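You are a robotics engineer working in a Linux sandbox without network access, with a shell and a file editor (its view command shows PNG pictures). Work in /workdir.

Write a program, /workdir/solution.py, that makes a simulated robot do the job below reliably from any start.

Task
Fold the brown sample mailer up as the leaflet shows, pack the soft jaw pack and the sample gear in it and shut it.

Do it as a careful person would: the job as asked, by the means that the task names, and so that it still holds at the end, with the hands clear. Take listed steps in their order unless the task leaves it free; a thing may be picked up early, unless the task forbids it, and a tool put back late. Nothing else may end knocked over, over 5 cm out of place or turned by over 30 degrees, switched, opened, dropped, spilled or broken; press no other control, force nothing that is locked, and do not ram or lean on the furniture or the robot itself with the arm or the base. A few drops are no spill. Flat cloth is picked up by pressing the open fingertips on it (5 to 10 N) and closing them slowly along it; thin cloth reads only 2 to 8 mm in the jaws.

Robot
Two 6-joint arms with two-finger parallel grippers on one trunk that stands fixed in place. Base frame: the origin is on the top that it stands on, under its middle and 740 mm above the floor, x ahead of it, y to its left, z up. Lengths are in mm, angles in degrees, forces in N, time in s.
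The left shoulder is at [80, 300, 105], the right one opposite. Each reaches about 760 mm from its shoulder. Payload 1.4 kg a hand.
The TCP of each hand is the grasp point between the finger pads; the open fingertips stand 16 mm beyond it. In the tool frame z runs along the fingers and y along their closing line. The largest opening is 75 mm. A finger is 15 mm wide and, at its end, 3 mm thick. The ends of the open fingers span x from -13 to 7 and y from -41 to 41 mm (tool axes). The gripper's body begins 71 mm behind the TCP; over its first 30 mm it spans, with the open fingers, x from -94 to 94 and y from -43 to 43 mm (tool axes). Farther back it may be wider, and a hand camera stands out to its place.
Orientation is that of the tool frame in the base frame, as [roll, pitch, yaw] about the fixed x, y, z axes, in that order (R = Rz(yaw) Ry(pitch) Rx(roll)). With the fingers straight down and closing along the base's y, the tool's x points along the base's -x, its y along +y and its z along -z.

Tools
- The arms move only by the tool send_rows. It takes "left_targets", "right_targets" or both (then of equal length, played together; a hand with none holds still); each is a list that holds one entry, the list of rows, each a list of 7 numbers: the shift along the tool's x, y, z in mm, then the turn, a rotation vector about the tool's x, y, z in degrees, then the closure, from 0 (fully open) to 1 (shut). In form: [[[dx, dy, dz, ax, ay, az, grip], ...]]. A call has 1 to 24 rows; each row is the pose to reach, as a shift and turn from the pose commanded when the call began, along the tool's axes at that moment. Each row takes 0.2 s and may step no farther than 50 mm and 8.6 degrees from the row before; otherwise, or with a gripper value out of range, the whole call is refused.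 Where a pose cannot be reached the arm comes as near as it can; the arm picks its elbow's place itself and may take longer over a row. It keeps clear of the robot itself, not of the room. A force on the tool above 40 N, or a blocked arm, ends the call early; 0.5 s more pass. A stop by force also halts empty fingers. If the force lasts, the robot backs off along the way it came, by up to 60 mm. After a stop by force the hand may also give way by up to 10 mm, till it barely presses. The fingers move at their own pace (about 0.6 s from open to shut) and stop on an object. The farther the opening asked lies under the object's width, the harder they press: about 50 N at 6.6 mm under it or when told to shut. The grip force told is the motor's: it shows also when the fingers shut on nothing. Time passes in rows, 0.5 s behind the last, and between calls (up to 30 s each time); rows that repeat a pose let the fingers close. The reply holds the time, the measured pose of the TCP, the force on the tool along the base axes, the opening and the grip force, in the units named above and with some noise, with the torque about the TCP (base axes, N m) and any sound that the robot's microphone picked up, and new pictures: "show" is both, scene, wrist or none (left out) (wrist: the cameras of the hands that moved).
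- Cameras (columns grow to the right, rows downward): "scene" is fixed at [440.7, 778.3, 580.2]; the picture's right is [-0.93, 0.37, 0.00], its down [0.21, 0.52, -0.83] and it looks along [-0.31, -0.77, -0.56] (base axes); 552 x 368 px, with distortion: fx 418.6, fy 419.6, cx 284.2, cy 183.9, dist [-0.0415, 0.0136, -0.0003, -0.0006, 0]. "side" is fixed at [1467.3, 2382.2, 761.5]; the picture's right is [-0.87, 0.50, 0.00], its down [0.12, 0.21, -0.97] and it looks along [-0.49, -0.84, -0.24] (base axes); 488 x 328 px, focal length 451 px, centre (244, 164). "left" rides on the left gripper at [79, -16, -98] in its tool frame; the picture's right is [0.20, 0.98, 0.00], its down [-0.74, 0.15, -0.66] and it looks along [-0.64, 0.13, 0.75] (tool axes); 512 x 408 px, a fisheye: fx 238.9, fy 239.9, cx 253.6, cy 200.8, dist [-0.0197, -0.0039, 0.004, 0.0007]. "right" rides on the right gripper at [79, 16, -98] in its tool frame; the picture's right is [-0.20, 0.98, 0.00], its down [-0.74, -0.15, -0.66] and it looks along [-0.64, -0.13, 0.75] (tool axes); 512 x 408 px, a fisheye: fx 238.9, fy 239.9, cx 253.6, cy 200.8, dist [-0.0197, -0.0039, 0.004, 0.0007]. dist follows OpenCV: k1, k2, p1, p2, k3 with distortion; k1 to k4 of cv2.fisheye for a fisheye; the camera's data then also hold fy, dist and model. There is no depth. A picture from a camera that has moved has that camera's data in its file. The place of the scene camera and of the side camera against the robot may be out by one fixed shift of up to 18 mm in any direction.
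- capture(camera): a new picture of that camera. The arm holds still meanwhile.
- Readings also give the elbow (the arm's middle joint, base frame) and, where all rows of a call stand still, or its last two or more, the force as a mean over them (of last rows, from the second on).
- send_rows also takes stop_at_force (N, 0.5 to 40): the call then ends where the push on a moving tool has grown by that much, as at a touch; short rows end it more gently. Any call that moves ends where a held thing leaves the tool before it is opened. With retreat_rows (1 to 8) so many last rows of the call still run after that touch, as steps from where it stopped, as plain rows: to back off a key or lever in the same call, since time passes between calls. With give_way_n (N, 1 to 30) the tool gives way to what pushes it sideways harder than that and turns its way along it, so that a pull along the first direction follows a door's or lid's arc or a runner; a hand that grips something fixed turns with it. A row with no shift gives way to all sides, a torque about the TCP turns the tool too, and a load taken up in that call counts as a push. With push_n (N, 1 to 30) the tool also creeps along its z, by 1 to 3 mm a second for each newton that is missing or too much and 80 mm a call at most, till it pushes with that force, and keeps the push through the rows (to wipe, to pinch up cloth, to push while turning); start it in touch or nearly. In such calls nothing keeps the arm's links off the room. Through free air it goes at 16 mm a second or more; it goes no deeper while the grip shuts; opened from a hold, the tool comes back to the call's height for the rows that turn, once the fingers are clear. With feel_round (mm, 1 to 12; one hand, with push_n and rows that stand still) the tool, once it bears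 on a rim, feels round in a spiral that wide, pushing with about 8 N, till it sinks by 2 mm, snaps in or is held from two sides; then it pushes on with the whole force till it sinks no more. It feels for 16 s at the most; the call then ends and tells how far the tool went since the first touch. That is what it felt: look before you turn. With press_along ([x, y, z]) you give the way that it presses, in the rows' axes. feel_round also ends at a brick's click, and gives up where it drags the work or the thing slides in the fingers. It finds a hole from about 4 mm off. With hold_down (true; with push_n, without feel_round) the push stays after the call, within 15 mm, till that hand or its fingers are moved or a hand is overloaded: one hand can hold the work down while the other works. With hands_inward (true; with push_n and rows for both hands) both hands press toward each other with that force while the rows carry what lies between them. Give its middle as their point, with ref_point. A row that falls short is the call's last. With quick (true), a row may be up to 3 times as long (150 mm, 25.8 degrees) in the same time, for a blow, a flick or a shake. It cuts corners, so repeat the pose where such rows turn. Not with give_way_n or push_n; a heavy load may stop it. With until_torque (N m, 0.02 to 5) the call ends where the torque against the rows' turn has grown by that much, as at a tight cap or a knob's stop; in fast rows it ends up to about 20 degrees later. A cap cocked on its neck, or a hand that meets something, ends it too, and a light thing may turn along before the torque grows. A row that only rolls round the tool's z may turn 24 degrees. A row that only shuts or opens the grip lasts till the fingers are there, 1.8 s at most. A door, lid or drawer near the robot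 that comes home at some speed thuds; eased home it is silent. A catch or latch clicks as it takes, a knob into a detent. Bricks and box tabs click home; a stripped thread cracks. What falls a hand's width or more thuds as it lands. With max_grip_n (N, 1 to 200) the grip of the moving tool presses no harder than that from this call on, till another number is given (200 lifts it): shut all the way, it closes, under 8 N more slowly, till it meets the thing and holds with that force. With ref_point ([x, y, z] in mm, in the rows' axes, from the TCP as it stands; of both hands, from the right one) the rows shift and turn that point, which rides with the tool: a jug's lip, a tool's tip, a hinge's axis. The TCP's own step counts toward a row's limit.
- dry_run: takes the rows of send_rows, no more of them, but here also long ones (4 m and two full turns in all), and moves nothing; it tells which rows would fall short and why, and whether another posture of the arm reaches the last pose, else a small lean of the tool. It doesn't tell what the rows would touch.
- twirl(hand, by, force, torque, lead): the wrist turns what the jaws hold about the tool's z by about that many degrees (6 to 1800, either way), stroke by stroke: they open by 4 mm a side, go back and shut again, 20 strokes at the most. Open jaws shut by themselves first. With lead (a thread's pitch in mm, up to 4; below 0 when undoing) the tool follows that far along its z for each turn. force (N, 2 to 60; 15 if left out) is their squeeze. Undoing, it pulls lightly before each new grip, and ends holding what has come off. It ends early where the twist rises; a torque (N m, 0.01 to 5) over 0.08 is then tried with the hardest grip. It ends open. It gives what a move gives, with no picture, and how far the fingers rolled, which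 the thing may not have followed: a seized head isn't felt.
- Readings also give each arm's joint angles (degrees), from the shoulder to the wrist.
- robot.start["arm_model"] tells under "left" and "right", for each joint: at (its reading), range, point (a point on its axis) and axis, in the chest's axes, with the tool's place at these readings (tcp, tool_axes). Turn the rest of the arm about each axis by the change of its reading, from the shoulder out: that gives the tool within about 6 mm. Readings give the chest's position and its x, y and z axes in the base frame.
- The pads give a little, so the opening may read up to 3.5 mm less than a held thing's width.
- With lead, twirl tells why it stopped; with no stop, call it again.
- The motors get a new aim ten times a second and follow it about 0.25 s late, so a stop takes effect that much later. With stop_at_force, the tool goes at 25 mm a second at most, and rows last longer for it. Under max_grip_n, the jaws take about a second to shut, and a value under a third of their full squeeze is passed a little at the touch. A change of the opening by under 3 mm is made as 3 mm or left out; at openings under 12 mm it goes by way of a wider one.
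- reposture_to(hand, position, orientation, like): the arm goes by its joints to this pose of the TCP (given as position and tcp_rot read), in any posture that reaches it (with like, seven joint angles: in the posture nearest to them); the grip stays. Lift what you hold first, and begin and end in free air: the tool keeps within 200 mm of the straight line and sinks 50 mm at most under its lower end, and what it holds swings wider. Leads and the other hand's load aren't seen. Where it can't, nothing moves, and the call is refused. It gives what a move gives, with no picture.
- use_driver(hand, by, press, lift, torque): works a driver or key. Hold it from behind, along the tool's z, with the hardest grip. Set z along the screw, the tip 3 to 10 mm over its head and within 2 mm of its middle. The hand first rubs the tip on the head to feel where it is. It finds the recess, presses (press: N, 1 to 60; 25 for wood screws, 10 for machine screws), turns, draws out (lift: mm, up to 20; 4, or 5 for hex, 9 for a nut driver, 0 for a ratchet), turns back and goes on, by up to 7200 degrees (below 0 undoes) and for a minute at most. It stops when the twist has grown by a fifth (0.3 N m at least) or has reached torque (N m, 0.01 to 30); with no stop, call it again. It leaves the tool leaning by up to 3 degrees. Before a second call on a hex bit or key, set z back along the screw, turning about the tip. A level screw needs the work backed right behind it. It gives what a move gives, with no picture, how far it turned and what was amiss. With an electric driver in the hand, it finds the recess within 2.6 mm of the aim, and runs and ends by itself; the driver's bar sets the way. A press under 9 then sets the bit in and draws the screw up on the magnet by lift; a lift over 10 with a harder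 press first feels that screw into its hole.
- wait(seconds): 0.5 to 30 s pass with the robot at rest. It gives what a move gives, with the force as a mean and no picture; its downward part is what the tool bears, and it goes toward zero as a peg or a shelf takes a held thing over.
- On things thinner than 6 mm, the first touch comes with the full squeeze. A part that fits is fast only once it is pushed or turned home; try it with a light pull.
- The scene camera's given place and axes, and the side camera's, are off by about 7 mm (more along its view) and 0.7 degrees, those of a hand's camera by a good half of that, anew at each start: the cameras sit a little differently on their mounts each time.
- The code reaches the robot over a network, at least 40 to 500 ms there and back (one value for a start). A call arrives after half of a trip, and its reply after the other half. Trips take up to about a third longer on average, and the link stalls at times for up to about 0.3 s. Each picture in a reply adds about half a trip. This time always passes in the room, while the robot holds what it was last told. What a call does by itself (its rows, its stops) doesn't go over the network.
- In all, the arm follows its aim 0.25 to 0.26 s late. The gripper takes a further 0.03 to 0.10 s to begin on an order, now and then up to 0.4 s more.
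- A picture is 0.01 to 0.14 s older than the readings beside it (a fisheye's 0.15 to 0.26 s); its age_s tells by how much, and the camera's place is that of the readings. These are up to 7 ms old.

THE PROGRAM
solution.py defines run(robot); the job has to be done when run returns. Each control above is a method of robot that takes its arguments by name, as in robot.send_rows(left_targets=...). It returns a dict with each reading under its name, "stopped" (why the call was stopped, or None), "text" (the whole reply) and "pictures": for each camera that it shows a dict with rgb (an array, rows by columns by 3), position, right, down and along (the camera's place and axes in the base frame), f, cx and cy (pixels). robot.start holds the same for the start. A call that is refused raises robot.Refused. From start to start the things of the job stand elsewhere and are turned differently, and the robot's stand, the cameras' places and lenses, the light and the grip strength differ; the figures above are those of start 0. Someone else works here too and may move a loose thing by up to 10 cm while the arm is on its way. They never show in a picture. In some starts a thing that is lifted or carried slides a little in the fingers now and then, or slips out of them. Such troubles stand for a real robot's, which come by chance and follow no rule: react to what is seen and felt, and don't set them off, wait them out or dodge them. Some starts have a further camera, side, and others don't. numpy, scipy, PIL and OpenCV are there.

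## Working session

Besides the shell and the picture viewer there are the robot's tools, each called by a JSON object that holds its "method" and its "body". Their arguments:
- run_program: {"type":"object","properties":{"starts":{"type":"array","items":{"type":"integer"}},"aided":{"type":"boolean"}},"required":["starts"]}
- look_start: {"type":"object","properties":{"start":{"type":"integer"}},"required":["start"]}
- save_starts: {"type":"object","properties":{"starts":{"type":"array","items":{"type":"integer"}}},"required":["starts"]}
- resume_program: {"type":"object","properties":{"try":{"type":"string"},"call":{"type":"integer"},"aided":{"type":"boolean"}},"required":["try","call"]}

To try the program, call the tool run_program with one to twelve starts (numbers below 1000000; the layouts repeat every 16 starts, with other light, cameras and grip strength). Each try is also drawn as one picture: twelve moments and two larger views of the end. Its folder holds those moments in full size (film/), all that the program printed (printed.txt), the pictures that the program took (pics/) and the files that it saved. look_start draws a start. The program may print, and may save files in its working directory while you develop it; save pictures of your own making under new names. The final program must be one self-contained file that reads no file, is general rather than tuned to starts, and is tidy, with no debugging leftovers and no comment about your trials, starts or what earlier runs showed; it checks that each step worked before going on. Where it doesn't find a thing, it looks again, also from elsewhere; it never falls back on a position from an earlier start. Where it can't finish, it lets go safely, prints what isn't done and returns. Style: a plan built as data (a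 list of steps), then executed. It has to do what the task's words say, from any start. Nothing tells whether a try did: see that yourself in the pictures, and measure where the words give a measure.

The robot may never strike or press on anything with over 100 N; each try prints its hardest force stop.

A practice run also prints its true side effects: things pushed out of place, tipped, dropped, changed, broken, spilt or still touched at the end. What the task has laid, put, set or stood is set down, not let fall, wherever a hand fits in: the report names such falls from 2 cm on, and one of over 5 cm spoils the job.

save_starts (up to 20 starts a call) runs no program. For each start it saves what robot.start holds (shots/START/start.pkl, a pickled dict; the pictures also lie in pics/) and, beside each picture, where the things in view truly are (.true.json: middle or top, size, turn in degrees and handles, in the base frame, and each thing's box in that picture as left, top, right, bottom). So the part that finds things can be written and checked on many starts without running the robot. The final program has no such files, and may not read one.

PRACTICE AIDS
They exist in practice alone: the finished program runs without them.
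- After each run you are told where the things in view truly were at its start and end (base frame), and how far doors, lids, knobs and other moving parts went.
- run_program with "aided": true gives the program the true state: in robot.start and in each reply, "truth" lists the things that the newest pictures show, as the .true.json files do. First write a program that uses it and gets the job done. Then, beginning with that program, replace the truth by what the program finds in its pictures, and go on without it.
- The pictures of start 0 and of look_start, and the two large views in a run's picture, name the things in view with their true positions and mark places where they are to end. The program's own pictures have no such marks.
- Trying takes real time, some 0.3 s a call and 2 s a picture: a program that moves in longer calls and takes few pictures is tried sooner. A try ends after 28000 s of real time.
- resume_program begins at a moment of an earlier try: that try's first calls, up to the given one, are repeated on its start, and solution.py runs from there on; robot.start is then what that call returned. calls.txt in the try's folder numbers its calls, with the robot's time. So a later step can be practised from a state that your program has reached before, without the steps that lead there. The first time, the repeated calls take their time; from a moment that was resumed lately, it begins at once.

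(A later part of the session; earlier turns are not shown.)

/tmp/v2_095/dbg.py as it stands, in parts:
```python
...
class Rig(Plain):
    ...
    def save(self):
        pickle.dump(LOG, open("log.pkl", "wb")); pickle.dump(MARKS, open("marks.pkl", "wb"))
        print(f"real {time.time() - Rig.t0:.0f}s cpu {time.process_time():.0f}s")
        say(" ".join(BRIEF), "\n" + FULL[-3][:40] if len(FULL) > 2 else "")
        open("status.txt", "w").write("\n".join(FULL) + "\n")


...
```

View /workdir/pics/m.png

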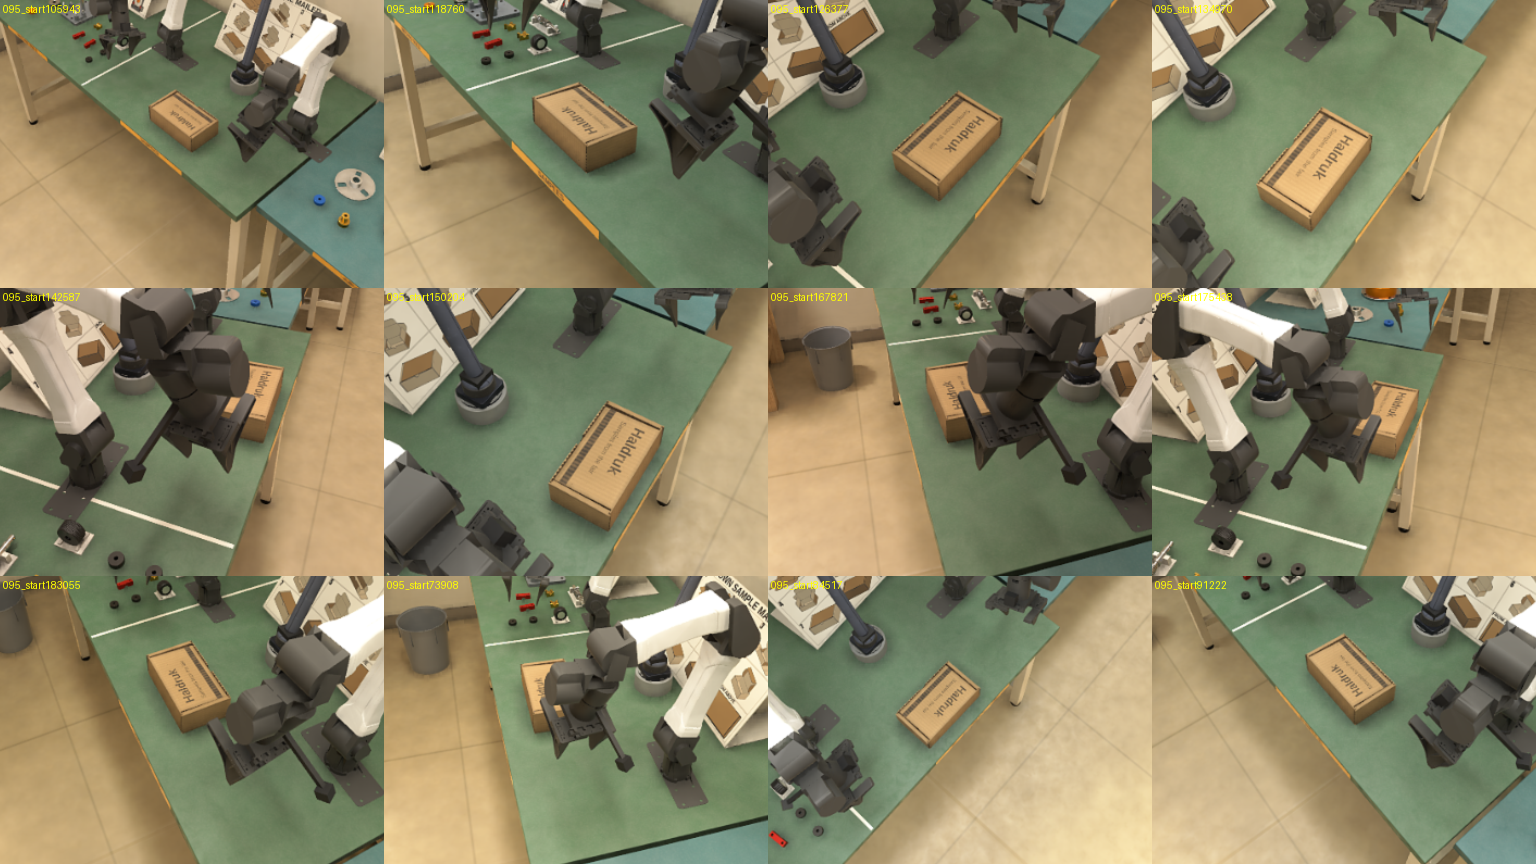

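View /workdir/runs/095_start118760/film.png

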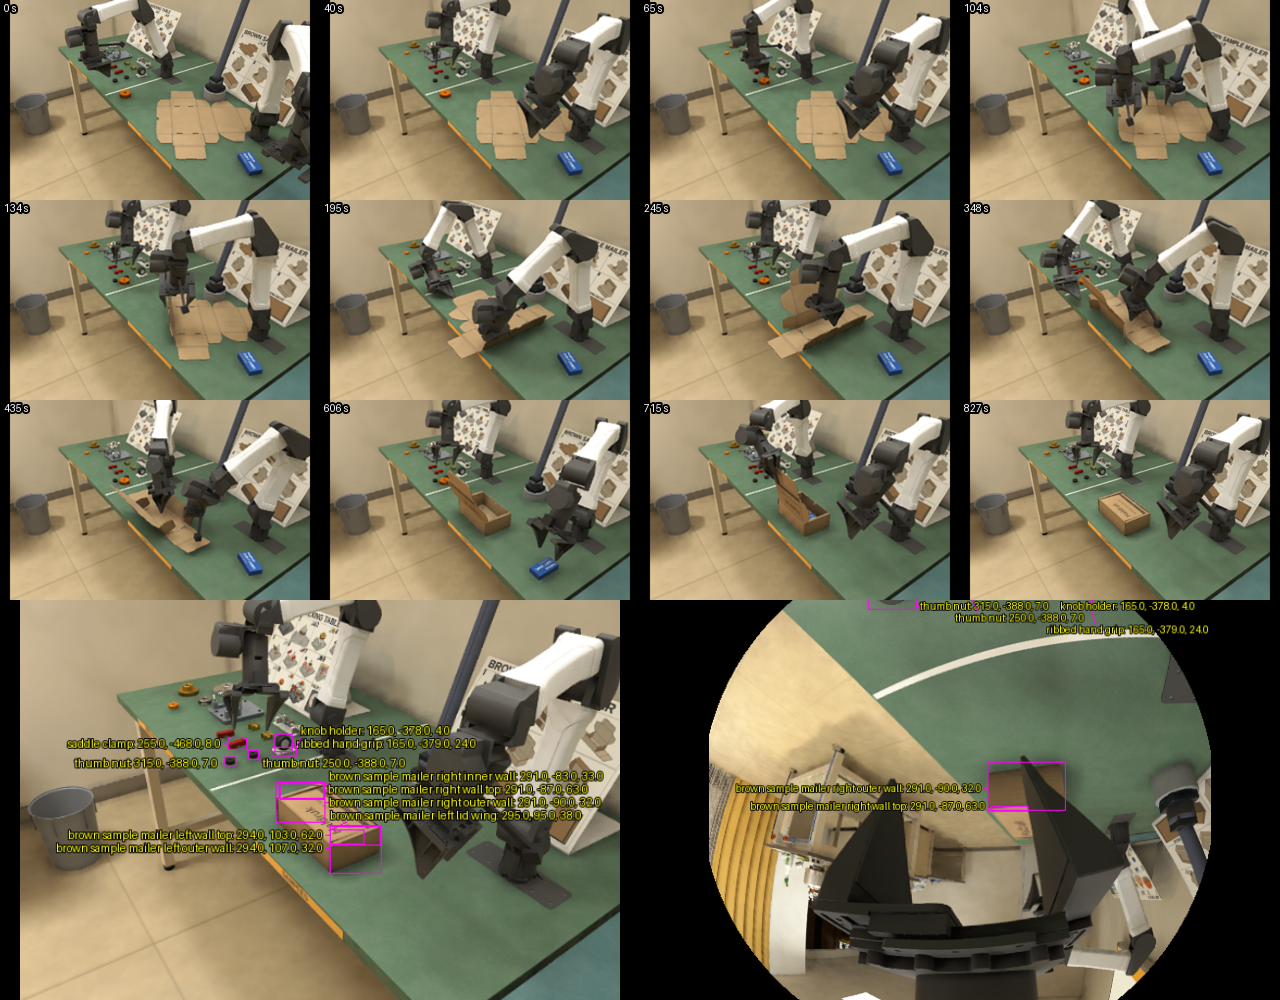

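```bash
cd /workdir && cat runs/095_start118760/printed.txt; ls runs/095_start118760/pics | grep png | tail -60; cat tools/ends.py
```

```text
The mailer is folded, packed and shut.
038_right.png
041_right.png
043_right.png
053_right.png
057_left.png
070_left.png
072_left.png
087_right.png
092_left.png
099_left.png
103_right.png
113_right.png
117_right.png
142_left.png
145_left.png
150_left.png
155_right.png
161_right.png
164_left.png
174_left.png
178_right.png
187_right.png
190_left.png
199_right.png
207_right.png
213_right.png
222_left.png
230_left.png
236_left.png
242_right.png
253_left.png
266_left.png
269_left.png
274_right.png
287_right.png
290_left.png
292_left.png
294_left.png
302_left.png
304_left.png
307_left.png
309_left.png
319_left.png
322_right.png
324_right.png
328_right.png
330_right.png
341_right.png
344_left.png
350_right.png
357_right.png
360_right.png
366_left.png
373_left.png
376_left.png
380_right.png
390_left.png
393_left.png
397_right.png
410_left.png
"""ends.py RUN...: the last frame of each try -> pics/m.png"""
import sys,glob
from PIL import Image, ImageDraw
ds=[d for r in sys.argv[1:] for d in sorted(glob.glob(f'/workdir/runs/{int(r):03d}_*'))]
cols=min(4,len(ds)); W,H=384,288
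sheet=Image.new('RGB',(cols*W,-(-len(ds)//cols)*H))
for k,d in enumerate(ds):
    im=Image.open(sorted(glob.glob(d+'/film/*'))[-1]).convert('RGB')
    c=im.crop((320-192,100,320+192,388)); ImageDraw.Draw(c).text((3,3),d.split('/')[-1],fill='yellow')
    sheet.paste(c,(k%cols*W,k//cols*H))
sheet.save('/workdir/pics/m.png')
```

```bash
cd /workdir && python3 - <<'E'
from PIL import Image, ImageDraw
d='runs/095_start118760/pics/'
ns=['309_left','319_left','322_right','330_right','341_right','344_left','350_right','357_right']
W,H=384,306
s=Image.new('RGB',(4*W,2*H))
for k,n in enumerate(ns):
    im=Image.open(d+n+'.png').convert('RGB').resize((W,H))
    ImageDraw.Draw(im).text((3,3),n,fill='yellow')
    s.paste(im,(k%4*W,k//4*H))
s.save('pics/chk118760.png')
import glob
ds=['095_start142587','095_start167821','095_start175438','095_start73908']
s=Image.new('RGB',(4*W,2*H))
for k,r in enumerate(ds):
    ps=sorted(glob.glob(f'runs/{r}/pics/*.png'))[-2:]
    for j,p in enumerate(ps):
        im=Image.open(p).convert('RGB').resize((W,H))
        ImageDraw.Draw(im).text((3,3),r+' '+p.split('/')[-1],fill='yellow')
        s.paste(im,(k*W,j*H))
s.save('pics/chkhidden.png')
E
for d in runs/095_*; do cmp $d/solution.py solution.py && echo "$d: $(tail -1 $d/printed.txt)"; done
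```

```text
runs/095_start105943: The mailer is folded, packed and shut.
runs/095_start118760: The mailer is folded, packed and shut.
runs/095_start126377: The mailer is folded, packed and shut.
runs/095_start134970: The mailer is folded, packed and shut.
runs/095_start142587: The mailer is folded, packed and shut.
runs/095_start150204: The mailer is folded, packed and shut.
runs/095_start167821: The mailer is folded, packed and shut.
runs/095_start175438: The mailer is folded, packed and shut.
runs/095_start183055: The mailer is folded, packed and shut.
runs/095_start73908: The mailer is folded, packed and shut.
runs/095_start84517: The mailer is folded, packed and shut.
runs/095_start91222: The mailer is folded, packed and shut.
```

View /workdir/pics/chk118760.png

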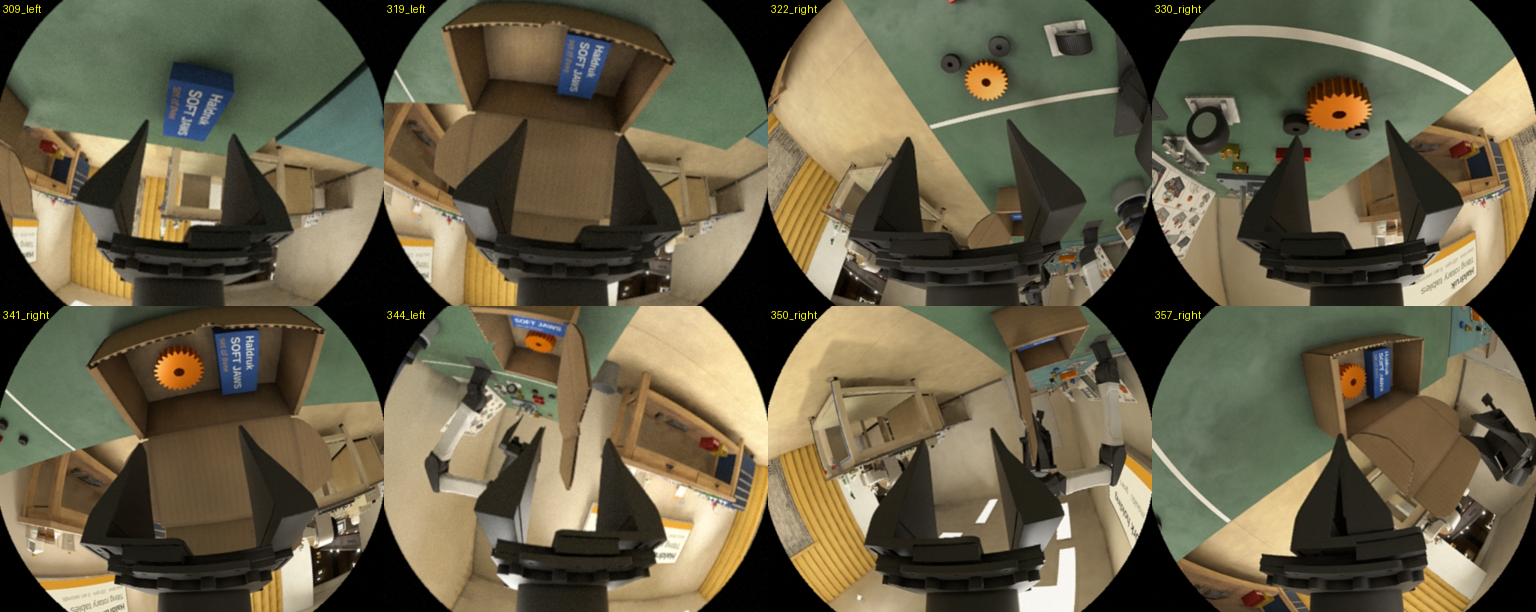

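View /workdir/pics/chkhidden.png

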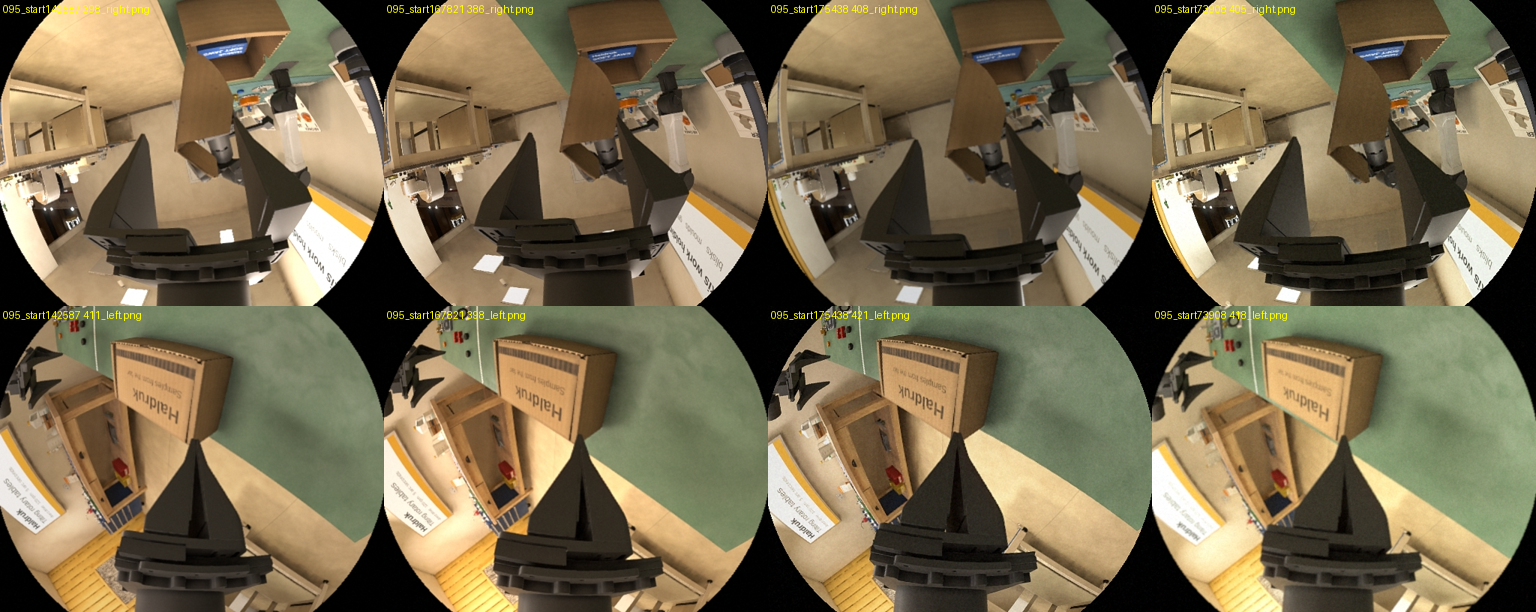

